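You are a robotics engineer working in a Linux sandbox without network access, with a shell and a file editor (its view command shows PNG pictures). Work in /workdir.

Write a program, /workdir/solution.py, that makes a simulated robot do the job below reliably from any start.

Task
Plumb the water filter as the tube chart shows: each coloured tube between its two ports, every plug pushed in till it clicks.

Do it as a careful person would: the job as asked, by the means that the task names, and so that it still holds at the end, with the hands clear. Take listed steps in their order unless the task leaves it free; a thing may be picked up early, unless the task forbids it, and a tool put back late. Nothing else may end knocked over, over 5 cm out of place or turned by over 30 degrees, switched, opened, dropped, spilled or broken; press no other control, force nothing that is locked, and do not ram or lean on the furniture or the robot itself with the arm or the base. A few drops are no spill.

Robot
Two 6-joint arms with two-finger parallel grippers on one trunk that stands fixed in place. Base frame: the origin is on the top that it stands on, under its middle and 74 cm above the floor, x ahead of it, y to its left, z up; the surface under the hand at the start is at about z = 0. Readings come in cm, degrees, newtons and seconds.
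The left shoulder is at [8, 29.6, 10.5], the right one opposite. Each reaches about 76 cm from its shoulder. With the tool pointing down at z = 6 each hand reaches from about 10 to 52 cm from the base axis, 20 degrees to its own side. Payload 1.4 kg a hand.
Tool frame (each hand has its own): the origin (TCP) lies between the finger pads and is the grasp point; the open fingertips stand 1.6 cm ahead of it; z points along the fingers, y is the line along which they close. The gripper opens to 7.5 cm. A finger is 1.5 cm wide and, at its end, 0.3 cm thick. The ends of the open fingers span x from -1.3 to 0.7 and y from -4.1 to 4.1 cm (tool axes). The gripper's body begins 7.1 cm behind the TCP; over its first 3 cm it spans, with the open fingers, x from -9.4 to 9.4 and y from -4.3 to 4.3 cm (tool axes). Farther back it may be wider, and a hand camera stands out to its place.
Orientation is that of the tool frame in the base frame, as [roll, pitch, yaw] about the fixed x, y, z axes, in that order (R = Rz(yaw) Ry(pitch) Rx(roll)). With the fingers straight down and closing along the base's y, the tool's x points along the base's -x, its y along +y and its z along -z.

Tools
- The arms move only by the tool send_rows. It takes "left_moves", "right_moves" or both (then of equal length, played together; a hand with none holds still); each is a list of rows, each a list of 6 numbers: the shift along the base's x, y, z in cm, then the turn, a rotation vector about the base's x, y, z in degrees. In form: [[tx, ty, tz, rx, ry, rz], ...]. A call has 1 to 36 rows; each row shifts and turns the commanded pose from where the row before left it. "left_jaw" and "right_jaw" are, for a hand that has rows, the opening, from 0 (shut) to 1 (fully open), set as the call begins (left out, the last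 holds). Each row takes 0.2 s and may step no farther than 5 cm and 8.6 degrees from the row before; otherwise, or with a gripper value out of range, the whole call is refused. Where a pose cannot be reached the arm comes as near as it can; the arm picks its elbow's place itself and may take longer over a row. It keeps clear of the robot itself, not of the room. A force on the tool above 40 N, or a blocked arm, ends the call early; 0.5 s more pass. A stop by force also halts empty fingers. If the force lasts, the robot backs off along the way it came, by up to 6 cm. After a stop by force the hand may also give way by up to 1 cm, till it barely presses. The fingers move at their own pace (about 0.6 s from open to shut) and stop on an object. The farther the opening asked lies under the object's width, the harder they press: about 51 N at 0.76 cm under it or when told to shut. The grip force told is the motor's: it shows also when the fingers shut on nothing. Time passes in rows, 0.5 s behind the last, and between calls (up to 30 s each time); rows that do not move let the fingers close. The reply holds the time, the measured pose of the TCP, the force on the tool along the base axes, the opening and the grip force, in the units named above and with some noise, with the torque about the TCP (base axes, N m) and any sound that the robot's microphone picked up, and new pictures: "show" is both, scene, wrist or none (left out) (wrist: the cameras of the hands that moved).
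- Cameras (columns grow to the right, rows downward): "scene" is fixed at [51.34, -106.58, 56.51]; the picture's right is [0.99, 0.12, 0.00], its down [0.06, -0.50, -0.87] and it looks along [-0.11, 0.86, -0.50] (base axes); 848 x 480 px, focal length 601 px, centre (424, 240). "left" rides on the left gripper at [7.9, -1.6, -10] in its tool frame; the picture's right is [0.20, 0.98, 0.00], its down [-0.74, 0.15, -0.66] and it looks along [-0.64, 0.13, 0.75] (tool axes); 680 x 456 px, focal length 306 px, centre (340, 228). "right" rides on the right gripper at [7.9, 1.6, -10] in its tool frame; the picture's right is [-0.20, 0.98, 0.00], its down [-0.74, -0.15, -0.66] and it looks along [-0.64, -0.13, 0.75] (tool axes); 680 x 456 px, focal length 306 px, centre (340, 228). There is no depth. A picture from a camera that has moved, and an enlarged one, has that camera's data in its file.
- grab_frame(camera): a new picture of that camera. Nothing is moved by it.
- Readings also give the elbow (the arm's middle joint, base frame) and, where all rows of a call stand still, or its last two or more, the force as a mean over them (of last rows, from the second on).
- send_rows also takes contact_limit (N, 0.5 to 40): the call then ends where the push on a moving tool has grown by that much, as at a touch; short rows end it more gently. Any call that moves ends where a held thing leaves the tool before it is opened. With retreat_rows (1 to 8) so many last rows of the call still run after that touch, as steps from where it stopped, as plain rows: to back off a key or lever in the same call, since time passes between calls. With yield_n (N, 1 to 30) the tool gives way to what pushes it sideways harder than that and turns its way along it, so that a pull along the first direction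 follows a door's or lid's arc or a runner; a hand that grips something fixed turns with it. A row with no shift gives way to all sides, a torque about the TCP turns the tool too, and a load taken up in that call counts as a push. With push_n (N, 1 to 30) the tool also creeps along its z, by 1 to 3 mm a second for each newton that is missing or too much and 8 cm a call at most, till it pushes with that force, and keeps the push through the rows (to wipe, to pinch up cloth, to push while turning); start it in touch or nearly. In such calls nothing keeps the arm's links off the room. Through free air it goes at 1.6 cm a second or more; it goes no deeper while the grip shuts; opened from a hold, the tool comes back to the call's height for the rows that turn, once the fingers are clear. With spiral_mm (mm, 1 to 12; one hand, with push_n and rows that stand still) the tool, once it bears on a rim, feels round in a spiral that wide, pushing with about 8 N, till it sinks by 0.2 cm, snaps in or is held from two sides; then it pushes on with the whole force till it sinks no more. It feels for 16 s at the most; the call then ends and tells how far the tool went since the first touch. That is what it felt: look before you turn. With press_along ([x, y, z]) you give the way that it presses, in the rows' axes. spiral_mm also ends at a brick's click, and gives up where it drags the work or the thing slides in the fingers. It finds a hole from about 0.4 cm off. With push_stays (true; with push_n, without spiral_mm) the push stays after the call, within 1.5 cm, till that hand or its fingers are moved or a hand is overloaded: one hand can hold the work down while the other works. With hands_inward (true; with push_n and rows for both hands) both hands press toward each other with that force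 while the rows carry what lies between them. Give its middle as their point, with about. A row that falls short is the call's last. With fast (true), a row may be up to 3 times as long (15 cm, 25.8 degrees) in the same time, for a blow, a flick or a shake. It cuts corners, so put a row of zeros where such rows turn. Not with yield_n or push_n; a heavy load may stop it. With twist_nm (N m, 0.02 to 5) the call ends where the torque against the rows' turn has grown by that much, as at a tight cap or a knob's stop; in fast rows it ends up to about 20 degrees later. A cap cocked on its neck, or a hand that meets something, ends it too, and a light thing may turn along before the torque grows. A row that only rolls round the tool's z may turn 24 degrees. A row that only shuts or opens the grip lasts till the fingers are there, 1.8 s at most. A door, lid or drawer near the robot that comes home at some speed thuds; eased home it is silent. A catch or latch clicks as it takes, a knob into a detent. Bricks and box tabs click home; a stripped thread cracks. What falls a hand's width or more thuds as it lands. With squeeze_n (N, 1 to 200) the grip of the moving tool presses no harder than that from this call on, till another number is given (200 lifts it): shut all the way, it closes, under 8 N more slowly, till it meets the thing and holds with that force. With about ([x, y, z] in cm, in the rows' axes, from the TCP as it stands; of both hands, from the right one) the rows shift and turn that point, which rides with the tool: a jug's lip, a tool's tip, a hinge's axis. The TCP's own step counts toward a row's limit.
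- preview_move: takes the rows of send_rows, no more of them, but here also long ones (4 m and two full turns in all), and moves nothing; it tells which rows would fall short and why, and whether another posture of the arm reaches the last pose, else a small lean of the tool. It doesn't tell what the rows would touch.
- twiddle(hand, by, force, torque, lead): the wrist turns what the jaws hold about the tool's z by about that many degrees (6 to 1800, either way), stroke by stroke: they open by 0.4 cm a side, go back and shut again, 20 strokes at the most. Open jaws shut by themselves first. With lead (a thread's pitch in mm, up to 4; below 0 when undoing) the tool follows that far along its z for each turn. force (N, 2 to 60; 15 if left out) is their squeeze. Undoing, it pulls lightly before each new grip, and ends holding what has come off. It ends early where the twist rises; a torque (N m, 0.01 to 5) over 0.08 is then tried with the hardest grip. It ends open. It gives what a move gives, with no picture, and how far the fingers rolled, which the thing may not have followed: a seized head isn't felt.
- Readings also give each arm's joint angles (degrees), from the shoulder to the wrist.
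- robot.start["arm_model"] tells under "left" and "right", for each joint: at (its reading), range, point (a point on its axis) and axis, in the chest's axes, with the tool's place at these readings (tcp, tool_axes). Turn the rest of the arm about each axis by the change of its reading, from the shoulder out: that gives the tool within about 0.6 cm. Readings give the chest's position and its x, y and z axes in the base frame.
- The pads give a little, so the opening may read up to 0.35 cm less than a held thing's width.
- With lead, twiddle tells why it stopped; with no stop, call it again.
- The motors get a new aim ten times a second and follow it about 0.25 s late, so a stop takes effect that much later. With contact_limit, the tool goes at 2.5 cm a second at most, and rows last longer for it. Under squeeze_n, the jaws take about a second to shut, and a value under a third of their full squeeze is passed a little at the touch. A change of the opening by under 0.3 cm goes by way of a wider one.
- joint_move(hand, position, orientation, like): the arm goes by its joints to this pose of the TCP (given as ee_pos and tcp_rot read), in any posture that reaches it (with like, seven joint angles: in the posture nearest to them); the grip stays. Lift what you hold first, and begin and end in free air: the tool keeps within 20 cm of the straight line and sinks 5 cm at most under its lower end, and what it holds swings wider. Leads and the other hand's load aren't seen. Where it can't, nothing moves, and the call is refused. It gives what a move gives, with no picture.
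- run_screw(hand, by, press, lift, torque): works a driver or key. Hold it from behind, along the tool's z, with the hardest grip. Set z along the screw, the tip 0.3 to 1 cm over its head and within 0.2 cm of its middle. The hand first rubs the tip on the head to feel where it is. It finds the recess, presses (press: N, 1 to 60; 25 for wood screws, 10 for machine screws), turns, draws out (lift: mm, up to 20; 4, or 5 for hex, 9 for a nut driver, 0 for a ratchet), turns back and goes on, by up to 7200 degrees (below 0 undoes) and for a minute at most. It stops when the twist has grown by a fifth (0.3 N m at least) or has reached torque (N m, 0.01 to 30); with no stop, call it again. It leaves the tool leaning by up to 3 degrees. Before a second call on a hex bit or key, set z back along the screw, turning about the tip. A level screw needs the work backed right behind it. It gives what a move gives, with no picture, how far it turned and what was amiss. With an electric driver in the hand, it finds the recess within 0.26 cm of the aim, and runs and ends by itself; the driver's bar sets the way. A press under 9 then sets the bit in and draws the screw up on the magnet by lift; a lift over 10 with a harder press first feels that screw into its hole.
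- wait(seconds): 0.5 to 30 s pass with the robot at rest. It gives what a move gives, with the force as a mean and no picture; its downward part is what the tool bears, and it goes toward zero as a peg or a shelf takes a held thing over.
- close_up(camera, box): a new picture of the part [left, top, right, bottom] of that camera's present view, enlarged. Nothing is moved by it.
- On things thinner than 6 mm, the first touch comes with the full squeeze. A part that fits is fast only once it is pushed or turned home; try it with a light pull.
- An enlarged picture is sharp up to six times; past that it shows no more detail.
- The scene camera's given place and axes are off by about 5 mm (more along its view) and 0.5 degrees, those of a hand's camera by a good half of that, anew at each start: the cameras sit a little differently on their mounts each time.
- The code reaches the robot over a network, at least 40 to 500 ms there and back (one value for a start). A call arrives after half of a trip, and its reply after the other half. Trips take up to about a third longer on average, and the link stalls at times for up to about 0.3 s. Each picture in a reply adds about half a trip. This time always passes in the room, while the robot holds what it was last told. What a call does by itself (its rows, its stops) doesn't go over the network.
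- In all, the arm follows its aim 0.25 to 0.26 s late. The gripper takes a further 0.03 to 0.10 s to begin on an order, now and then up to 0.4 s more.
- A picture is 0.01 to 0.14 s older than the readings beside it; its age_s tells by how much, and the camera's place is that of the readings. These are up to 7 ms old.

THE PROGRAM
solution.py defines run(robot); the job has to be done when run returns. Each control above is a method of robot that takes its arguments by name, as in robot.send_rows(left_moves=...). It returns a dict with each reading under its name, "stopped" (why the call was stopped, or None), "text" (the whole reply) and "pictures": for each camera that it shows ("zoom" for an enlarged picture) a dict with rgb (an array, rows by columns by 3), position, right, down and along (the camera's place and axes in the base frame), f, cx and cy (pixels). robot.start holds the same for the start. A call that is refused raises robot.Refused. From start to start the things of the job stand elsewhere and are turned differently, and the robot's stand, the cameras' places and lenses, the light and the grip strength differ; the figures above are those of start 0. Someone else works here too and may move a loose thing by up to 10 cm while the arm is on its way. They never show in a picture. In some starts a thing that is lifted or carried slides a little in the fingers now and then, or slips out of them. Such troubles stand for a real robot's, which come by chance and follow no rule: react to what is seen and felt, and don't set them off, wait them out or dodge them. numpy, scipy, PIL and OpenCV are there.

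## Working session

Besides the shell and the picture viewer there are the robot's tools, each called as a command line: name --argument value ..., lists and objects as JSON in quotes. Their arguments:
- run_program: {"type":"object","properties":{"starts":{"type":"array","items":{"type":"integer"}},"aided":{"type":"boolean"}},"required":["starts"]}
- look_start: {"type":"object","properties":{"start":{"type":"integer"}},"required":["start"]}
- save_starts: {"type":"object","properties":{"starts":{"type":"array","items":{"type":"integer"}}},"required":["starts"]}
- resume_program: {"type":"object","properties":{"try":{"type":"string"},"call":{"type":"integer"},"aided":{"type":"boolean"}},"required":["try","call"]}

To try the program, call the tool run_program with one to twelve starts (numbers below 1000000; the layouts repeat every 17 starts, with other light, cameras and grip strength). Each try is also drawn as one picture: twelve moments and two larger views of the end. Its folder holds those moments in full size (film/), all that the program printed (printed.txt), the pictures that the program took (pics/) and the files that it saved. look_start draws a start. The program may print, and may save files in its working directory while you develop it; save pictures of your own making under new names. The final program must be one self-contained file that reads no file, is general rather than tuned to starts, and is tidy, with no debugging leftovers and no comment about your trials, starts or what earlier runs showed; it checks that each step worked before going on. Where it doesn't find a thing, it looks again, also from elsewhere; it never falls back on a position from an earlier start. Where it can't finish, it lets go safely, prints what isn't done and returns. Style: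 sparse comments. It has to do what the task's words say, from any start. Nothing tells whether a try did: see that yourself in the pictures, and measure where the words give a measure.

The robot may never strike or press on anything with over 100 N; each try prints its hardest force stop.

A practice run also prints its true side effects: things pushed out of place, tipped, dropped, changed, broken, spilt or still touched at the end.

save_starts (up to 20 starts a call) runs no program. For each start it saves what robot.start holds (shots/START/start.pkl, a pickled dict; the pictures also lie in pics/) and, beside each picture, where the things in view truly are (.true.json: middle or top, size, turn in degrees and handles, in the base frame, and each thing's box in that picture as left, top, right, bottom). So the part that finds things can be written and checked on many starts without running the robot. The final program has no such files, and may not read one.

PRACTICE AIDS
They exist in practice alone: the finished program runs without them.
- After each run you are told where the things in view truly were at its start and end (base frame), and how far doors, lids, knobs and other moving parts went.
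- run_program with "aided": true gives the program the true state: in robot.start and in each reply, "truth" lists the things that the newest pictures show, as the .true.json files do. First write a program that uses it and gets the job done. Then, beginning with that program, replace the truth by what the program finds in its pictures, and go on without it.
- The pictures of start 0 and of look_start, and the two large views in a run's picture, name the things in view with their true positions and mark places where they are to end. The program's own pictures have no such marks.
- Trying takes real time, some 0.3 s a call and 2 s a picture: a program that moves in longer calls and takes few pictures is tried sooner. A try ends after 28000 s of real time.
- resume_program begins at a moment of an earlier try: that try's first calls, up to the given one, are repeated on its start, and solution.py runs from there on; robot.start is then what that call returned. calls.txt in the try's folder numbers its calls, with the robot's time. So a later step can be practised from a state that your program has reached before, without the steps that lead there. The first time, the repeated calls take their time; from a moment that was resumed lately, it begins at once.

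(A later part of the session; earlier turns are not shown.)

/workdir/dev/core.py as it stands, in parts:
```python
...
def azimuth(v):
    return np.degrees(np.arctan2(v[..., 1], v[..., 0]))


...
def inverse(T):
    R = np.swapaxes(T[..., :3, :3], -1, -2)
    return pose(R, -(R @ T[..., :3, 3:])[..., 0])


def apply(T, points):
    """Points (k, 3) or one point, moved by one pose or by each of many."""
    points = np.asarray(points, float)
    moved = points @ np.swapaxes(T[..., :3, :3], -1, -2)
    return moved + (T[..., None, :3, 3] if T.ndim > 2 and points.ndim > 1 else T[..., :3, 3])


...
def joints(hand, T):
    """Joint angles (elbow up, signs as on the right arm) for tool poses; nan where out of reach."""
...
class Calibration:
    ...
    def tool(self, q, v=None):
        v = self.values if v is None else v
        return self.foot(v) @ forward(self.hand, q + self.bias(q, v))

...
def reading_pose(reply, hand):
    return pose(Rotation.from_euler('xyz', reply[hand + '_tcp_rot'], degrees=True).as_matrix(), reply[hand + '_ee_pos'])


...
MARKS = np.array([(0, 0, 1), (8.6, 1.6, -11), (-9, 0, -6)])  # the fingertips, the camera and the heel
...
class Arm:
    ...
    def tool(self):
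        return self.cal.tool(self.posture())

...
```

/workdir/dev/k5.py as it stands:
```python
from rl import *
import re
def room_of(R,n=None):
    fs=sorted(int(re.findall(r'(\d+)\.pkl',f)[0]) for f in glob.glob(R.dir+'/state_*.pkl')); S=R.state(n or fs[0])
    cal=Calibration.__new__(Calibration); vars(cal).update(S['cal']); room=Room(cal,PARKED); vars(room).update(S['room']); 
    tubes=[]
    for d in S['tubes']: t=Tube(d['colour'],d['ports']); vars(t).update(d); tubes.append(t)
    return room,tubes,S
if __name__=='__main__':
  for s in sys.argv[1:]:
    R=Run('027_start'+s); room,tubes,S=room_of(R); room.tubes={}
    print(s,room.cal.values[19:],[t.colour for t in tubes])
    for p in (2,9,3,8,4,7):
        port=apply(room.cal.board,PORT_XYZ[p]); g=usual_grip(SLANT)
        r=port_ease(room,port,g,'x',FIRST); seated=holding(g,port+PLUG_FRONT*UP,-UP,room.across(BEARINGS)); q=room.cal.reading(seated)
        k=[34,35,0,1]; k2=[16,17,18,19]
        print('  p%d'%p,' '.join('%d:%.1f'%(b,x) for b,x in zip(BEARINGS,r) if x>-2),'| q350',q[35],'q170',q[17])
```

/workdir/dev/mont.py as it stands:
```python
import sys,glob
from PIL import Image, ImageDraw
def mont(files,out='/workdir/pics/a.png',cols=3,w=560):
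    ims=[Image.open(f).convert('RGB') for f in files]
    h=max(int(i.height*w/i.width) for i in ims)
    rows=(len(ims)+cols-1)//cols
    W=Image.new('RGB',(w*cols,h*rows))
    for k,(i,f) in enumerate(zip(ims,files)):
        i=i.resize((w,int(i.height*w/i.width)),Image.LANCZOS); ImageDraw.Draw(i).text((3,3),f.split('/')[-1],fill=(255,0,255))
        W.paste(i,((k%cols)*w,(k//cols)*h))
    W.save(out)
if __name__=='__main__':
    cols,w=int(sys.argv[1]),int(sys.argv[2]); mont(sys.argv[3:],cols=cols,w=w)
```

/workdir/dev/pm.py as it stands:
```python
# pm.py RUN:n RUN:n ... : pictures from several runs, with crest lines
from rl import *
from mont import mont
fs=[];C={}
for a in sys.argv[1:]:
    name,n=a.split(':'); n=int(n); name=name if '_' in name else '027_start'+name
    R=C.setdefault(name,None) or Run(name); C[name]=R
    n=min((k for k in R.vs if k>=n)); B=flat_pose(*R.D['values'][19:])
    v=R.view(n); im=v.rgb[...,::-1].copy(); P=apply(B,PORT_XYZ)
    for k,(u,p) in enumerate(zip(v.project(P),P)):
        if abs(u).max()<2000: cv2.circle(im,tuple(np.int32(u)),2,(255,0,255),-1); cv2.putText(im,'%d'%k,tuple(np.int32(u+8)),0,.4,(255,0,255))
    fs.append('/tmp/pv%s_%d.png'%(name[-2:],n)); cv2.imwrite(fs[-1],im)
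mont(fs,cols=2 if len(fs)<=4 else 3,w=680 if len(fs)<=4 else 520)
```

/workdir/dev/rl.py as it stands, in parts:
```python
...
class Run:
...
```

```bash
cd /workdir; cat parts/p5_sight.py
```

```text
# Hue and its tolerance, least saturation, and the chroma from which on a colour counts a little and fully
HUES = {'red': (3, 20, 0.25, 0.2, 0.6), 'orange': (25, 18, 0.45, 0.27, 0.65), 'yellow': (51, 22, 0.2, 0.18, 0.7),
        'green': (130, 55, 0.1, 0.05, 0.32), 'blue': (224, 22, 0.25, 0.1, 0.5)}
COLOURS = [*HUES, 'black']
RING = heading(np.arange(0, 360, 45.))[:, :2]
BALL = unit(np.stack(grid(*[[-1, -0.4, 0.4, 1]] * 3), 1))


def ramp(value, low, high):
    return np.clip((value - low) / (high - low), 0, 1)


def plate_colour(views, board):
    rim = [(x, y, 0.5) for x in np.linspace(-12, 12, 13) for y in (-20, 20)]
    rim = apply(board, rim + [(x, y, 0.5) for x in (-12.1, 12.1) for y in np.linspace(-20, 20, 13)])
    seen = np.concatenate([view.sample(view.pixels(), view.project(rim)[None])[0] for view in views])
    seen = seen[np.isfinite(seen).all(1)]
    return np.median(seen[seen.sum(1) >= np.median(seen.sum(1))], 0)


def tint(view, colour, white):
    """The view's picture in four layers: how much each pixel looks like a colour, and its balanced rgb."""
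    rgb = cv2.GaussianBlur(view.rgb.astype(np.float32), (0, 0), np.clip(view.f / 700, 0.6, 2)) / np.float32(white)
    hue, saturation, value = cv2.split(cv2.cvtColor(rgb, cv2.COLOR_RGB2HSV))
    if colour == 'black':
        like = np.clip(1.15 - np.hypot(saturation / 0.42, np.maximum(value - 0.4, 0) / 0.45), 0, 1)
    else:
        middle, tolerance, pale, weak, full = HUES[colour]
        like = (ramp(abs(wrap(hue - middle)), tolerance, 0.4 * tolerance) * ramp(saturation, pale, pale + 0.18)
                * ramp(saturation * value, weak, full))
    layers = np.dstack([like, rgb]).astype(np.float32)
    layers[view.hidden > 0] = np.nan
    return layers


def plug_outline(eye, middle, axis):
    """Points on the outlines of plugs as seen from an eye, their outward normals and their weights."""
    toward = eye - middle
    height = (toward * axis).sum(-1, keepdims=True)
    radial = toward - height * axis
    far = norm(radial)[:, None]
    u, v = unit(radial)[:, None], np.cross(axis, unit(radial))[:, None]
    graze = np.arccos(PLUG_RADIUS / np.maximum(far, PLUG_RADIUS))
    side_on = far / norm(toward)[:, None]
    flank = np.tile(np.r_[np.linspace(-0.95, 0.95, 5), -1.72], (len(middle), 2))
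    arc = np.linspace(-0.85, 0.85, 8)
    facing, behind = graze * arc, np.pi + (np.pi - graze) * arc
    phi = np.c_[graze * np.repeat([-1, 1], 6), np.where(height > PLUG_FRONT, behind, facing),
                np.where(height < -PLUG_FRONT, behind, facing)]
    along = np.c_[flank, np.full_like(facing, PLUG_FRONT), np.full_like(facing, -PLUG_FRONT - 0.03)]
    radius = np.where(along < -1.5, 0.46, PLUG_RADIUS)
    out = np.cos(phi)[..., None] * u + np.sin(phi)[..., None] * v
    points = middle[:, None] + along[..., None] * axis[:, None] + radius[..., None] * out
    tangent = np.cross(axis[:, None], out)
    tangent[:, :12] = axis[:, None]
    normal = unit(np.cross(tangent, points - eye))
    normal *= np.sign((normal * (points - middle[:, None])).sum(-1, keepdims=True))
    weight = np.ones_like(phi)
    weight[:, :12] = np.where(flank < -1.5, ramp(side_on, 0.72, 0.85), side_on)
    weight[:, 20:] = 1 - ramp(side_on, 0.25, 0.5) * np.maximum(abs(np.sin(phi[:, 20:])) < 0.7, ramp(side_on, 0.6, 0.8))
    return points, normal, weight


def plug_match(shots, middle, axis, blur):
    """How well plugs at these poses fit each of the tinted views (about 1 at best)."""
    scores = []
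    for view, layers in shots:
        eye = view.camera[:3, 3]
        points, normal, weight = plug_outline(eye, middle, axis)
        pixel = norm(middle.mean(0) - eye) / view.f
        edge = 0
        for depth in (max(blur, 1.6 * pixel), max(0.4 * blur, 0.8 * pixel)):
            inner, outer = (view.sample_at(layers, points + k * depth * normal) for k in (-1, 1))
            step = np.minimum(abs(inner - outer)[..., 1:].max(-1) / 0.25, 1)
            edge = edge + np.nan_to_num(0.35 * (inner - outer)[..., 0] + 0.15 * step * (0.3 + 0.7 * inner[..., 0]), nan=0.1)
        spine = middle[:, None] + np.array([-3.2, -2.6, -2.0, -1.0, 0, 0.8, 1.9, 2.35])[:, None] * axis[:, None]
        seen = view.sample_at(layers, spine)
        like, stem = np.nan_to_num(seen[..., 0], nan=0.4), seen[:, 6:, 1:]
        grey = np.nan_to_num(ramp(np.ptp(stem, axis=2), 0.16, 0.06) * ramp(stem.mean(2), 0.4, 0.6), nan=0.3)
        side_on = ramp(norm(np.cross(unit(eye - middle), axis)), 0.3, 0.6)
        scores.append(0.7 * (edge * weight).sum(1) / weight.sum(1) + 0.1 * like[:, 3:6].mean(1)
                      + 0.12 * side_on * (like[:, :3].mean(1) + (grey - like[:, 6:]).mean(1)))
    return np.array(scores)


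def fit_plug(shots, middle, axis, spread, frame=np.eye(3), pull=0.0):
    """The best plug near a guess, within a spread of shifts and turns in a frame; and its match in each view."""
    rng = np.random.default_rng(1)
    mean, cover = np.zeros(6), np.eye(6)

    def placed(v):
        return middle + (v * spread)[:, :3] @ frame.T, turn((v * spread)[:, 3:] @ frame.T) @ axis

    for blur in (0.35, 0.25, 0.2, 0.15, 0.12, 0.1, 0.08, 0.07, 0.06):
        v = rng.multivariate_normal(mean, cover, 200)
        elite = v[np.argsort(pull * (v * v).sum(1) - plug_match(shots, *placed(v), blur).mean(0))[:22]]
        mean, cover = elite.mean(0), 0.15 * cover + 1.2 * (elite - mean).T @ (elite - mean) / len(elite)
    middle, axis = placed(mean[None])
    return middle[0], axis[0], plug_match(shots, middle, axis, 0.25)[:, 0]


def sharp_edges(view):
    """Two layers with the cosine and sine of twice the direction of each sharp edge, strong or faint."""
    size = view.f / 1480
    light = np.log(view.rgb.astype(np.float32) + 25)
    light = 3 * light - 2 * light.mean(2, keepdims=True)
    light = cv2.GaussianBlur(light, (0, 0), 1.2 * size) - cv2.GaussianBlur(light, (0, 0), 4 * size)
    slope = (cv2.Sobel(light, -1, 1, 0) + 1j * cv2.Sobel(light, -1, 0, 1)) * size / 8
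    energy = (abs(slope) ** 2).sum(2)
    edges = (slope ** 2).sum(2) / (cv2.GaussianBlur(energy, (0, 0), 3 * size) + 0.3 * energy + 1e-4)
    return np.dstack([edges.real, edges.imag]).astype(np.float32)


def rim_pattern(view, middle, axis, closing):
    """Pixels on the rims of plugs seen from behind between the fingers, and the edges to be expected there."""
    along, radius = np.repeat([[PLUG_REAR, PLUG_REAR, -1.19, 1.09], [0.42, 0.48, 0.745, 0.745]], 36, 1)
    phi = np.radians(np.arange(144) * 10.)[:, None]
    across = unit(np.cross(axis, closing))[:, None]
    out = np.cos(phi) * across + np.sin(phi) * np.cross(axis[:, None], across)
    points = middle[:, None] + along[:, None] * axis[:, None] + radius[:, None] * out
    bore, neck, shoulder, front = np.split((unit(view.camera[:3, 3] - points) * out).sum(-1), 4, 1)
    weight = np.c_[0.7 + 0 * bore, 1 + 0 * neck, ramp(shoulder, 0.015, -0.015) + 0.4 * ramp(shoulder, 0.02, 0.06),
                   ramp(front, -0.015, 0.015)] * (abs(np.sin(phi[:, 0])) * radius < 0.63) / 36
    uv = view.project(points)
    x, y = unit(view.project(points + 0.01 * np.cross(axis[:, None], out)) - uv).transpose(2, 0, 1)
    return uv, weight[..., None] * np.stack([y * y - x * x, -2 * x * y], -1)


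def held_plug(view, tool, grip):
    """How a plug sits in the fingers (middle and axis in the tool's axes), and how well that matches."""
    R, pivot = tool[:3, :3], grip[0] - 1.2 * grip[1]
    ways = np.array([np.cross([0, 1, 0], grip[1]), [0, 1, 0], unit(pivot - apply(inverse(tool), view.camera[:3, 3]))])
    scale = view.project(apply(tool, pivot + ways[:2])) - view.project(apply(tool, pivot))
    edges, best = sharp_edges(view), np.zeros(5)

    def placed(v):
        axis = turn(v[:, 3:] @ ways[1::-1]) @ grip[1]
        return pivot + v[:, :3] @ ways + 1.2 * axis, axis

    for size, counts in ((1, (18, 9, 1, 14, 0)), (0.4, (3, 3, 2, 3, 3)), (0.2, (2, 2, 2, 2, 2))):
        steps = [size * step * np.arange(-n, n + 1) for step, n in zip((0.033, 0.033, 0.5, 1.5, 1.5), counts)]
        shifts, poses = np.stack(grid(*steps[:2], 0, 0, 0), 1), best + np.stack(grid(0, 0, *steps[2:]), 1)
        middle, axis = placed(poses)
        blurred = cv2.GaussianBlur(edges, (0, 0), (0.6 + 1.4 * size) * view.f / 1480)
        match = np.array([np.einsum('spk,pk->s', view.sample(blurred, uv + (shifts[:, :2] @ scale)[:, None], 0), pattern)
                          for uv, pattern in zip(*rim_pattern(view, apply(tool, middle), axis @ R.T, R[:, 1]))])
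        tried = (poses[:, None] + shifts).reshape(-1, 5)
        k = (match.ravel() - 0.02 * ((tried / [0.3, 0.15, 0.6, 8, 2]) ** 2).sum(1)).argmax()
        best = tried[k]
    return tuple(part[0] * [1, 0, 1] for part in placed(best[None])), match.ravel()[k]


def likeness_at(shots, points):
    """Each view's likeness at the points (rows, columns, 3); nan where it doesn't see them."""
    return np.array([view.sample_at(layers[..., 0], points) for view, layers in shots])


def average(values, axis=0):
    return np.nansum(values, axis) / (np.isfinite(values).sum(axis) + 0.1)


def plug_spots(shots, points, count, combine):
    """Those of the points (rows, columns, 3) where the colour is as thick as a plug and no thicker."""
    points = points[combine(likeness_at(shots, points)) > 0.35]
    points = points[::1 + len(points) // 30000]
    if not len(points):
        return []
    thick = []
    for view, layers in shots:
        uv, scale = view.project(points), view.f / norm(points - view.camera[:3, 3])[:, None, None]
        core, around = (view.sample(layers[..., 0], uv[:, None] + r * scale * RING) for r in (0.55, 1.5))
        thick.append(np.sort(core, 1)[:, :4].mean(1) + 0 * core.sum(1) - np.sort(np.nan_to_num(around, nan=0.4), 1)[:, :5].mean(1))
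    thick, spots = combine(np.array(thick) + 0 * likeness_at(shots, points[None])[:, 0]), []
    while len(spots) < count and thick.max() > 0.12:
        spots.append(points[thick.argmax()])
        thick[norm(points - spots[-1]) < 1.2] = 0
    return spots


def distinct(found, least):
    plugs = []
    for middle, axis, score in sorted(found, key=lambda plug: -plug[2]):
        if score > least and all(1.3 < norm(middle - other[0]) < 20 and score > 0.7 * other[2] for other in plugs):
            plugs.append((middle, axis, score))
    return plugs[:2]


def table_grid(centre, reach, step, height):
    x, y = np.meshgrid(*[np.arange(-reach, reach, step)] * 2, indexing='ij')
    return np.stack([x + centre[0], y + centre[1], np.full_like(x, height)], -1)


def lying_plugs(shots, centre, reach, least=0.45):
    """The one or two plugs that lie on the table, as (middle, axis, match)."""
    found = []
    for spot in plug_spots(shots, table_grid(centre, reach, 0.3, PLUG_RADIUS), 6, average):
        near = sorted((s for s in shots if s[0].sees(spot)), key=lambda s: norm(s[0].camera[:3, 3] - spot))[:3]
        if near:
            yaw, along = grid(np.arange(0, 360, 12.), [-0.7, 0, 0.7])
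            middles = spot + along[:, None] * heading(yaw)
            k = plug_match(near, middles, heading(yaw), 0.35).mean(0).argmax()
            middle, axis, match = fit_plug(near, middles[k], heading(yaw[k]), [0.3, 0.3, 0, 0, 0, 8])
            found.append((middle, axis, match.mean()))
    return distinct(found, least)


def sag(length):
    """How far the free plug of a tube hangs below an upright one."""
    return 0.2 * (length - 4.7)


def leaning(seat, away, middle):
    """The axis of that plug; it points a little toward the upright one, and away from where it would hang by itself."""
    inward = np.where(middle[..., 2:] < seat[2], 0.19, 0.11) * unit((seat - middle) * [1, 1, 0])
    return unit(-UP + inward + (middle - seat - BESIDE * away) * [1, 1, 0] / 7.5)


def hanging_plug(shots, room, seat, away, length, rest):
    """The free plug beside an upright one, as (middle, axis, match); it is likeliest at `rest`."""
    def odds(middles, axes):
        spine = middles[:, None] + np.array([-1, 0.8, 2.3])[:, None] * axes[:, None]
        free = (room.firm_distance(spine) - [PLUG_RADIUS, PLUG_RADIUS, 0.35]).min(1)
        raised, aside = middles[:, 2] - seat[2] + sag(length), norm((middles - seat - BESIDE * away)[:, :2])
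        unpropped = np.minimum(free, np.maximum(raised, 0.3 * aside))
        return (0.5 * np.minimum(free + 0.3, 0) + 0.3 * np.minimum(raised + 0.3, 0) - 0.15 * ramp(unpropped, 0.4, 1.4)
                - 0.12 * ramp(norm(middles - rest), 0.6, 2.5) - 0.1 * ramp(aside, 2.5, 8))

    def merged(match):
        return np.sort(match, 0)[len(shots) > 2:].mean(0)

    x, y, z = grid(*[np.arange(-8.4, 8.5, 0.3)] * 2, np.arange(-sag(length), 2.4, 0.3))
    middles = seat + np.stack([x, y, z], 1)[abs(np.hypot(x, y) - 5.5) < 3]
    rated = odds(middles, leaning(seat, away, middles))
    middles, rated, found = middles[rated > -0.28], rated[rated > -0.28], []
    rated += in_parts(lambda part: merged(plug_match(shots, part, leaning(seat, away, part), 0.35)), middles, 2000)
    for _ in range(3):
        guess = middles[rated.argmax()]
        rated[norm(middles - guess) < 1.5] = -9
        middle, axis, match = fit_plug(shots, guess, leaning(seat, away, guess), [0.2, 0.2, 0.2 * (len(shots) > 1), 3, 3, 3], pull=0.006)
        found.append((middle, axis, merged(match) + odds(middle[None], axis[None])[0]))
    return max(found, key=lambda plug: plug[2])


def raised_plugs(shots, room, centre, reach):
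    """The loose plugs near a point, in any pose, that two views or more show."""
    space = np.concatenate([table_grid(centre, reach, 0.35, z) for z in np.arange(0.75, 10.5, 0.35)])
    found, rng = [], np.random.default_rng(2)

    def fits(middles, axes):
        inside = room.firm_distance(middles[:, None] + np.array([-1, 0.8, 2.2])[:, None] * axes[:, None]) - [0.4, 0.4, -0.2]
        return 0.5 * np.minimum(inside.min(1), 0) - 0.15 * np.maximum(middles[:, 2] - 9.5, 0)

    for spot in plug_spots(shots, space, 6, lambda v: np.sort(np.nan_to_num(v, nan=0.3), 0)[-2:][0]):
        axes = unit(rng.normal(size=(900, 3)))
        middles = spot + rng.uniform(-1.2, 1.2, (len(axes), 1)) * axes
        k = (plug_match(shots, middles, axes, 0.35).mean(0) + fits(middles, axes)).argmax()
        middle, axis, match = fit_plug(shots, middles[k], axes[k], [0.3, 0.3, 0.3, 8, 8, 8])
        found.append((middle, axis, np.sort(match)[-2:][0] + fits(middle[None], axis[None])[0]))
    return distinct(found, 0.33)


def tube_trace(shots, plugs):
    """Points, a centimetre or so apart, on the lying tube that starts at these plugs."""
    points = table_grid(plugs[0][0], 22, 0.25, TUBE_RADIUS + 0.1)
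    like = average(likeness_at(shots, points)).astype(np.float32)
    ridge = like - cv2.morphologyEx(like, cv2.MORPH_OPEN, np.ones((11, 11))) > 0.3
    parts = ndimage.label(ndimage.binary_dilation(ridge, iterations=2))[0]
    own = parts[np.min([norm(points - middle + 2 * axis) for middle, axis, _ in plugs], 0) < 1]
    points = points[ridge & np.isin(parts, own[own > 0])]
    return points[np.unique(np.round(points / 1.2), axis=0, return_index=True)[1]]


def chart_points(u, w):
    lean = np.radians(CHART_LEAN)
    return np.stack([w * np.sin(lean), u, 0.2 + w * np.cos(lean)], -1)


def read_chart(views, board, white):
    """The chart's pose and the two ports that it gives each colour; or None."""
    dots = chart_points(0.78 * PORT_XYZ[:, 1], 0.69 * PORT_XYZ[:, 0] + 18.06)
    patch = chart_points(*(0.4 * np.r_[[[0, 0]], RING[::2]]).T) - chart_points(*np.zeros(2))
    spots = (dots[:, None] + patch).reshape(-1, 3)
    views = [view for view in views if apply(inverse(board), view.camera[:3, 3])[0] < 15]
    shots = [[(view, tint(view, colour, white)[..., :1].copy()) for view in views] for colour in COLOURS]

    def colours(places):
        points = apply(board @ pose(turn(places[:, 2:] * UP), places * [1, 1, 0]), spots)
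        seen = np.array([average(likeness_at(s, points)) for s in shots])
        return seen.reshape(len(COLOURS), len(places), 12, -1).mean(3)

    def score(places):
        like = colours(places)
        return like.max(0).mean(1) + np.sort(like, 2)[..., -2:].mean((0, 2))

    places = np.stack(grid(np.arange(12, 28, 0.8), np.arange(-15, 15, 0.8), np.arange(-15, 16, 3.)), 1)
    for size in (1, 0.4):
        places = places[in_parts(score, places).argmax()] + size * np.stack(grid(*[np.linspace(-1, 1, 7)] * 3), 1) * [0.6, 0.6, 2]
    best = places[score(places).argmax()]
    like = colours(best[None])[:, 0]
    ports = {colour: np.flatnonzero(like.argmax(0) == k) for k, colour in enumerate(COLOURS)}
    if like.max(0).min() < 0.3 or any(len(pair) != 2 for pair in ports.values()):
        return None
    return board @ flat_pose(*best), ports


def filter_view(view, room):
    """A copy of a view that knows what the filter covers, with the plugs that are in place hidden."""
    view, eye = copy.copy(view), view.camera[:3, 3]
    view.hidden, view.depth = view.hidden.copy(), np.full(view.hidden.shape, 999, np.float32)
    balls = np.concatenate([np.c_[np.linspace(row[:3], row[3:6], 12), np.full(12, row[6] - 0.1)] for row in room.filter_rods()])
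    for ball in balls[np.argsort(-norm(balls[:, :3] - eye))]:
        if (ball[:3] - eye) @ view.camera[:3, 2] > 2 * ball[3]:
            hull = cv2.convexHull(view.project(ball[:3] + ball[3] * BALL).astype(np.int32))
            cv2.fillConvexPoly(view.depth, hull, float(norm(ball[:3] - eye)))
    for k in room.plugged:
        seat = apply(room.cal.board, PORT_XYZ[k])
        view.hide(np.r_[seat + 0.5 * UP + 0.95 * BALL, seat + 2.4 * UP + 0.9 * BALL])
    return view


def table_view(view, room):
    """A copy of a view with the filter, the chart and the robot hidden."""
    view = copy.copy(view)
    view.hidden = view.hidden.copy()
    view.hide(apply(room.cal.board, np.stack(grid([-12.5, 12.5], [-20.5, 20.5], [0, 0.5]), 1)))
    for row in np.concatenate([room.filter_rods(), room.robot]):
        view.hide(np.maximum(np.r_[row[:3] + row[6] * BALL, row[3:6] + row[6] * BALL], [-99, -99, 0]))
    if room.chart is not None:
        face = chart_points(*grid([-CHART_HALF, CHART_HALF], np.linspace(0, CHART_HEIGHT, 9)))
        view.hide(apply(room.chart, face), 2)
    return view
```

```bash
cd /workdir/dev; python3 pm.py 031_start67:356 031_start67:358 031_start67:360 031_start67:366 031_start65:305 031_start65:467; cat ../parts/p2_calibration.py
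```

```text
class View:
    """A picture, with the pose of its camera."""

    def __init__(self, picture, camera, q=None, gap=None):
        self.rgb = picture['rgb']
        self.f, self.centre = picture['f'], np.array([picture['cx'], picture['cy']])
        self.size = np.array(self.rgb.shape[1::-1])
        self.camera, self.q, self.gap = camera, q, gap
        self.hidden = np.zeros(self.rgb.shape[:2], np.uint8)
        self.depth = None  # how far off the known things are that each pixel shows

    def project(self, points, camera=None):
        local = apply(inverse(self.camera if camera is None else camera), points)
        return self.centre + self.f * local[..., :2] / np.maximum(local[..., 2:], 1e-2)

    def ray(self, uv):
        d = (np.asarray(uv, float) - self.centre) / self.f
        return unit(np.concatenate([d, np.ones_like(d[..., :1])], -1) @ self.camera[:3, :3].T)

    def sample(self, image, uv, outside=np.nan):
        """Values of an image of this view at the pixels uv (rows, columns, 2)."""
        uv = np.clip(uv, -1e4, 1e4).astype(np.float32) - 0.5
        return cv2.remap(image, uv[..., 0], uv[..., 1], cv2.INTER_LINEAR, borderValue=(outside,) * 4)

    def sample_at(self, image, points):
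        """The like at points in space; nan where they lie behind a known thing."""
        uv = self.project(points)
        values = self.sample(image, uv)
        if self.depth is not None:
            values[self.sample(self.depth, uv, 999) < norm(points - self.camera[:3, 3])] = np.nan
        return values

    def sees(self, points):
        uv = np.floor(np.clip(self.project(points), -1e4, 1e4)).astype(int)
        inside = ((uv >= 1) & (uv < self.size - 1)).all(-1)
        uv = np.clip(uv, 0, self.size - 1)
        return inside & (self.hidden[uv[..., 1], uv[..., 0]] == 0)

    def hide(self, points, pad=0):
        """Marks the convex hull of these points as out of sight."""
        local = apply(inverse(self.camera), points)
        if (local[:, 2] > 1).sum() > 2:
            hull = cv2.convexHull(np.clip(self.project(points[local[:, 2] > 1]), -2e4, 2e4).astype(np.int32))
            cv2.fillConvexPoly(self.hidden, hull, 1)
            if pad >= 1:
                cv2.polylines(self.hidden, [hull], True, 1, int(2 * pad))

    def on_level(self, uv, height):
        ray, eye = self.ray(uv), self.camera[:3, 3]
        return eye + ray * (height - eye[2]) / ray[..., 2:]

    def pixels(self):
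        """The picture in floats, nan where it is hidden."""
        image = self.rgb.astype(np.float32)
        image[self.hidden > 0] = np.nan
        return image


def disc(inner, outer, step):
    n = int(1 / step) + 1
    r = np.hypot(*np.mgrid[-n:n + 1, -n:n + 1]) * step
    k = np.clip((outer - r) / step + 0.5, 0, 1) * (np.clip((r - inner) / step + 0.5, 0, 1) if inner else 1)
    return (k / k.sum()).astype(np.float32)


def port_likeness(grey, step):
    """How much each place of a top view looks like a dark hole in an even collar; and the contrast."""
    known, grey = np.isfinite(grey).astype(np.float32), np.nan_to_num(grey)

    def stats(kernel):
        mean = cv2.filter2D(grey, -1, kernel)
        return mean, np.sqrt(np.maximum(cv2.filter2D(grey * grey, -1, kernel) - mean ** 2, 0))

    collar, collar_spread = stats(disc(0.42, 0.8, step))
    contrast = collar - cv2.filter2D(grey, -1, disc(0, 0.3, step))
    score = contrast / (collar_spread + 0.5 * stats(disc(0, 0.22, step))[1] + 0.06 * collar + 1)
    return score * (cv2.filter2D(known, -1, disc(0, 0.8, step)) > 0.999), contrast


def port_candidates(view, frame, half):
    step = 0.08
    x, y = np.meshgrid(np.arange(-half[0], half[0], step), np.arange(-half[1], half[1], step), indexing='ij')
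    points = apply(frame, np.stack([x, y, np.full_like(x, PORT_TOP)], -1))
    score = port_likeness(view.sample(view.pixels().mean(2), view.project(points)), step)[0]
    peaks = np.argwhere((score == cv2.dilate(score, np.ones((13, 13)))) & (score > 1.0))
    peaks = peaks[np.argsort(-score[tuple(peaks.T)])[:24]]
    return points[tuple(peaks.T)], score[tuple(peaks.T)]


def locate_ports(view, ports, reach):
    """Indices and pixels of the ports that are seen within `reach` of where they should be."""
    step, grey = 0.025, view.pixels().mean(2)
    m = int(reach / step)
    n = m + 42
    x, y = np.mgrid[-n:n + 1, -n:n + 1] * step
    found, pixels = [], []
    for i in np.flatnonzero(view.sees(ports)):
        if angle(view.camera[:3, 3] - ports[i], UP) > 62:
            continue
        patch = view.sample(grey, view.project(ports[i] + np.stack([x, y, 0 * x], -1)))
        score, contrast = (a[n - m:n + m + 1, n - m:n + m + 1] for a in port_likeness(patch, step))
        if score.max() < 1.2:
            continue
        a, b = np.unravel_index((contrast * (score > 0.6 * score.max())).argmax(), score.shape)
        if 0 < a < 2 * m and 0 < b < 2 * m:
            offset = [peak_offset(contrast[a - 1:a + 2, b]) + a - m, peak_offset(contrast[a, b - 1:b + 2]) + b - m, 0]
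            found.append(i)
            pixels.append(view.project(ports[i] + step * np.array(offset)))
    return np.array(found, int), np.array(pixels).reshape(-1, 2)


def peak_offset(three):
    a, b, c = three
    return np.clip(0.5 * (a - c) / np.minimum(a - 2 * b + c, -1e-9), -1, 1)


def resect(view, points, pixels, shift, tilt):
    """The camera pose that shows points at pixels, near the view's own; and each point's error."""
    weight = 0.2 / np.repeat([shift, tilt], 3)

    def errors(v):
        return np.r_[(view.project(points, view.camera @ nudge(v)) - pixels).ravel() * 306 / view.f, v * weight]

    fit = least_squares(errors, np.zeros(6), loss='soft_l1', f_scale=0.5)
    return view.camera @ nudge(fit.x), norm(fit.fun[:-6].reshape(-1, 2))


def find_board(view, near=None):
    """The filter's pose as this view shows it, with the ports seen and their pixels; or None."""
    frame, half = (flat_pose(38, -22, 0), (34, 40)) if near is None else (near, (24, 32))
    points, score = port_candidates(view, frame, half)
    if len(points) < 4:
        return None
    seen, model = points[:, 0] + 1j * points[:, 1], PORT_XYZ[:, 0] + 1j * PORT_XYZ[:, 1]
    a, b, i, j = grid(*map(np.arange, (len(seen), len(seen), 12, 12)))
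    a, b, i, j = (k[(a < b) & (i != j) & (b < 12)] for k in (a, b, i, j))
    scale = (seen[a] - seen[b]) / (model[i] - model[j])
    keep = (abs(abs(scale) - 1) < 0.15) & (scale.real > 0) & (abs(model[i] - model[j]) > 6)
    scale, origin = scale[keep], (seen[a] - scale * model[i])[keep]
    miss = abs((origin[:, None] + scale[:, None] * model)[:, :, None] - seen)
    votes = (np.clip(1 - miss / 1.5, 0, 1) * np.minimum(score, 2.5)).max(2).sum(1)
    best, read = None, view.camera
    for k in np.argsort(-votes)[:40:4]:
        board = flat_pose(origin[k].real, origin[k].imag, np.degrees(np.angle(scale[k])))
        ports, matched = apply(board, PORT_XYZ), miss[k].min(1) < 1.3
        if matched.sum() < 4:
            continue
        view.camera = resect(view, ports[matched], view.project(points[miss[k].argmin(1)[matched]]), 2, 5)[0]
        found, pixels = locate_ports(view, ports, 0.3)
        if len(found) >= 4:
            error = resect(view, ports[found], pixels, 2, 5)[1]
            good = error < 0.6
            if best is None or good.sum() > len(best[1]):
                best = board, found[good], pixels[good]
        view.camera = read
    return best


def match_board(view, board, empty, reach):
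    """The filter's pose, near a guess, that fits the empty ports in a view; and how many of them agree."""
    found, pixels = locate_ports(view, apply(board, PORT_XYZ[empty]), reach)
    if not len(found):
        return board, 0
    seen = view.on_level(pixels, PORT_TOP)

    def errors(v):
        return np.r_[(apply(board @ flat_pose(*v), PORT_XYZ[empty[found]]) - seen).ravel(), 0.02 * v[2]]

    fit = least_squares(errors, np.zeros(3), loss='soft_l1', f_scale=0.1)
    return board @ flat_pose(*fit.x), (norm(fit.fun[:-1].reshape(-1, 3)) < 0.25).sum()


class Calibration:
    """Where one arm's tool and camera truly are for a reading, and where the filter is.

    The unknowns: the tilt and height of the arm's foot, the joints' offsets, the camera's
    mount, the joints' sag under the arm's weight, and the filter's place on the table.
    """
    SPREAD = np.r_[0.8, 0.8, 0.3, [0.8] * 3, [2.5] * 3, [0.35] * 3, [0.3] * 3, 0.06, 0.1, 0.5, 0.5, 30, 30, 30]
    USUAL = np.r_[np.zeros(15), 0.03, 0.08, 0.4, 0.4, 0, 0, 0]
    SHAKE = np.repeat([0.06, 0.15], 3)

    def __init__(self, hand, mount):
        self.hand, self.given_mount = hand, mount
        self.values, self.sightings = self.USUAL.copy(), []

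    @property
    def board(self):
        return flat_pose(*self.values[19:])

    @board.setter
    def board(self, T):
        self.values[19:] = T[0, 3], T[1, 3], azimuth(T[:3, 0])

    @property
    def mount(self):
        return self.given_mount @ nudge(self.values[9:15])

    def foot(self, v):
        R = turn([v[0], v[1], 0])
        return pose(R, SHOULDER[self.hand] - R @ SHOULDER[self.hand] + v[2] * UP)

    def bias(self, q, v):
        (shoulder, elbow, _, wrist, centre, outward), T = links(self.hand, q)
        side = np.cross(UP, heading(q[..., 0]))
        hand = centre + 5 * T[..., :3, 2]

        def lever(point, pivot, axis):
            return -0.1 * (np.cross(point - pivot, UP) * axis).sum(-1)

        load = np.stack([1.7 * lever(elbow, shoulder, side) + lever(wrist, shoulder, side) + 1.2 * lever(hand, shoulder, side),
                         lever(wrist, elbow, side) + 1.2 * lever(hand, elbow, side),
                         1.2 * lever(hand, wrist, side), 1.2 * lever(hand, centre, -outward)], -1)
        none = np.zeros_like(load[..., :1])
        return v[3:9] + np.concatenate([none, load * v[15:19], none], -1)

    def tool(self, q, v=None):
        v = self.values if v is None else v
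        return self.foot(v) @ forward(self.hand, q + self.bias(q, v))

    def reading(self, T):
        """The joint readings at which the tool truly has the pose T."""
        q = joints(self.hand, inverse(self.foot(self.values)) @ T)
        return q - self.bias(q, self.values)

    def note(self, view, found, pixels):
        ports = apply(self.board, PORT_XYZ[found])
        here = view.project(ports)
        J = np.stack([(view.project(ports, view.camera @ nudge(d)) - here).ravel() for d in np.diag(self.SHAKE)], 1)
        noise = 0.15 * np.sqrt(view.f / 306)
        whiten = np.linalg.inv(np.linalg.cholesky(J @ J.T + noise ** 2 * np.eye(len(J))))
        self.sightings.append((view.q, PORT_XYZ[found], (pixels - view.centre) / view.f, whiten * view.f))

    def fit(self):
        q = np.array([s[0] for s in self.sightings])

        def errors(v):
            seen_from = inverse(self.tool(q, v) @ self.given_mount @ nudge(v[9:15])) @ flat_pose(*v[19:])
            out = [((v - self.USUAL) / self.SPREAD)[:19]]
            for T, (_, ports, slopes, whiten) in zip(seen_from, self.sightings):
                local = apply(T, ports)
                out.append(whiten @ (local[:, :2] / local[:, 2:] - slopes).ravel())
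            return np.concatenate(out)

        self.values = least_squares(errors, self.values, loss='soft_l1', f_scale=3, x_scale=self.SPREAD,
                                    max_nfev=40).x


def calibrate(cal, views):
    """Fits a calibration to the ports in the first views; tells whether enough of them were seen."""
    boards = sorted(((find_board(view), view) for view in views), key=lambda item: -len(item[0][1]) if item[0] else 0)
    if not boards[0][0] or len(boards[0][0][1]) < 6:
        return False
    board, cal.sightings = boards[0][0][0], []
    cal.board = board
    for seen, view in boards:
        if seen and len(seen[1]) >= 5 and norm(seen[0][:3, 3] - board[:3, 3]) < 6:
            cal.note(view, *seen[1:])
    for reach in (0.8, 0.4, None):
        cal.fit()
        for view in views:
            view.camera = cal.tool(view.q) @ cal.mount
        if reach:
            sightings = [(view, *locate_ports(view, apply(cal.board, PORT_XYZ), reach)) for view in views]
            sightings = [sighting for sighting in sightings if len(sighting[1]) >= 2]
            if len(sightings) < 4:
                return False
            cal.sightings = []
            for sighting in sightings:
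                cal.note(*sighting)
    return True


def reading_pose(reply, hand):
    return pose(Rotation.from_euler('xyz', reply[hand + '_tcp_rot'], degrees=True).as_matrix(), reply[hand + '_ee_pos'])


def camera_pose(picture):
    axes = np.stack([picture['right'], picture['down'], picture['along']], 1)
    return pose(Rotation.from_matrix(axes).as_matrix(), picture['position'])
```

View /workdir/pics/a.png

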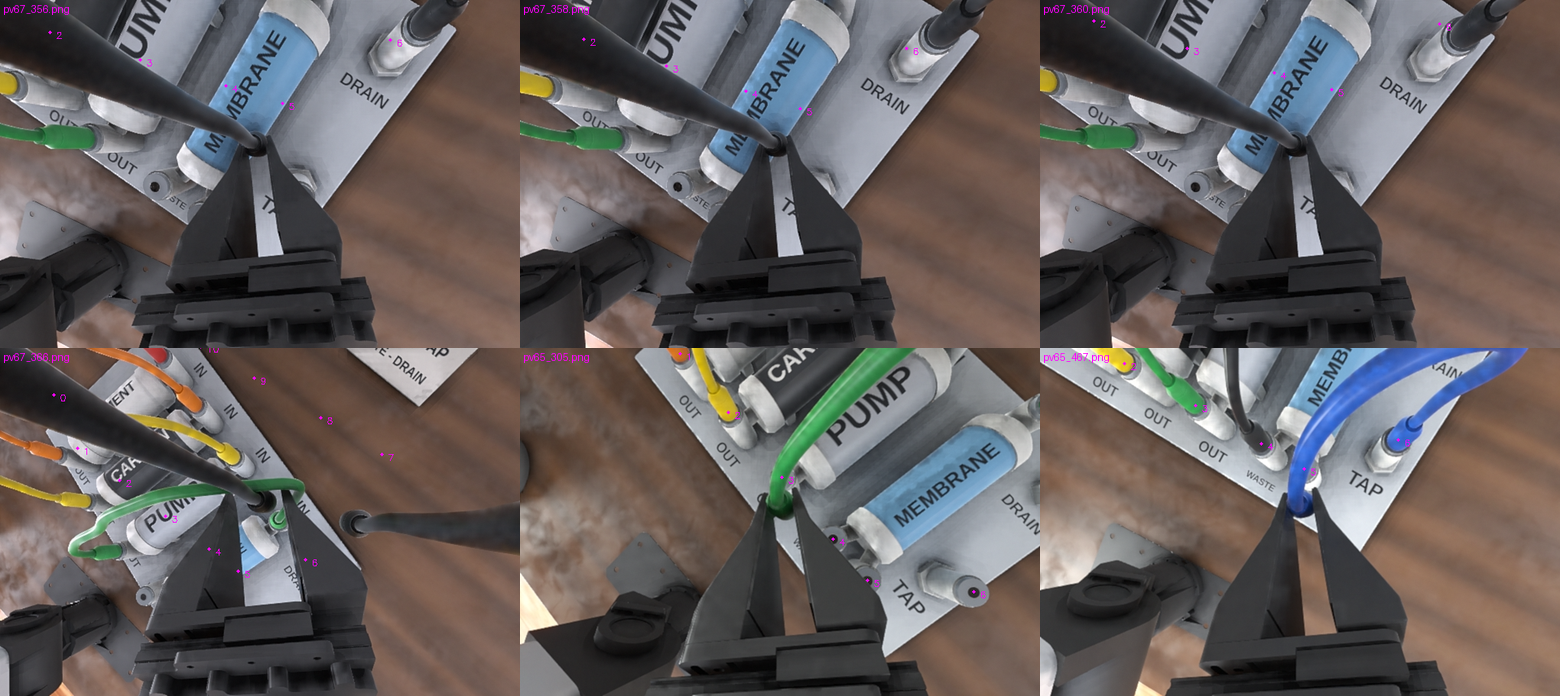

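```bash
cd /workdir/dev; python3 pm.py 031_start67:345 031_start67:347 031_start67:349 031_start67:333; ls ../runs/031_start67/film; export OMP_NUM_THREADS=1; cat > r2.py <<'E'
from k5 import *
R=Run('031_start67'); room,tubes,S=room_of(R,343); B=inverse(room.cal.board)
for m,k,r in R.D['rows']:
    if 342<=m<=356:
        T=room.cal.tool(joints('right',reading_pose(r,'right'))); print(m,len(k['right_moves']),apply(B@T,MARKS).ravel(),r['right_wrist_force'],azimuth((B@T)[:3,1]))
print(apply(B,[41.48,-42.24,4.85]),apply(B,room.tubes['black'][:,:3]))
E
python3 r2.py
```

```text
00_0s.png
01_38s.png
02_138s.png
03_204s.png
04_316s.png
05_503s.png
06_693s.png
07_1081s.png
08_1277s.png
09_1497s.png
10_1847s.png
11_2152s.png
342 3 [  8.35 -17.48   8.13   8.18 -19.66  22.82  -0.45 -24.7    7.41] [1.0, -1.0, 0.6] -50.63513595605885
343 8 [  5.14 -19.6    8.8    5.02 -21.89  23.47  -3.62 -26.85   8.04] [0.2, 1.3, -0.2] -50.39198410604586
344 7 [  5.15 -23.37   7.94   5.   -23.46  22.79  -3.96 -30.22   8.25] [0.1, -0.4, 0.0] -52.880901651004926
346 15 [  1.43 -16.48  10.46  -7.16  -9.68  20.49  -0.02 -26.1   16.4 ] [1.4, -0.2, -0.2] 19.80533846091864
348 12 [  3.18 -18.22   8.99   2.57 -17.03  23.78  -2.4  -28.11  10.  ] [-0.8, 0.9, -0.5] -28.49863161303069
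350 9 [  5.84 -14.31   5.52   5.48 -13.52  20.34   0.06 -24.11   6.34] [-0.2, -2.9, 2.3] -29.90754980837626
351 3 [  5.85 -14.27   5.53   5.36 -13.34  20.34  -0.   -24.02   6.4 ] [-2.7, -4.4, 3.5] -30.216461510226576
352 3 [  5.87 -14.21   5.52   5.39 -13.21  20.33   0.01 -23.95   6.43] [-4.0, -5.5, 2.7] -30.236135275913316
353 3 [  5.89 -14.18   5.5    5.42 -13.14  20.31   0.07 -23.94   6.45] [-5.4, -4.7, 3.9] -29.99604358955327
354 3 [  6.24 -13.91   5.4    5.75 -12.62  20.19   0.58 -23.75   6.52] [-2.9, -1.5, 1.6] -28.8956969585176
355 18 [-11.77 -12.29   7.01 -10.65 -13.98  21.72 -21.87 -17.54   7.63] [7.2, -10.2, -9.8] -62.623991887663735
[  6.09 -14.04   4.85] [[  8.5  -17.43   7.25]
 [  7.93 -16.76  12.55]
 [  7.49 -16.23  15.78]
 [  6.92 -15.54  19.33]
 [  5.47 -13.79  22.24]
 [  4.85 -13.04  22.24]
 [  4.29 -12.34  19.33]
 [  4.71 -12.84  15.78]
 [  7.93 -16.76  12.55]
 [  7.49 -16.23  15.78]
 [  6.92 -15.54  19.33]
 [  5.09 -13.29  12.55]
 [  5.8  -14.15   4.05]]
```

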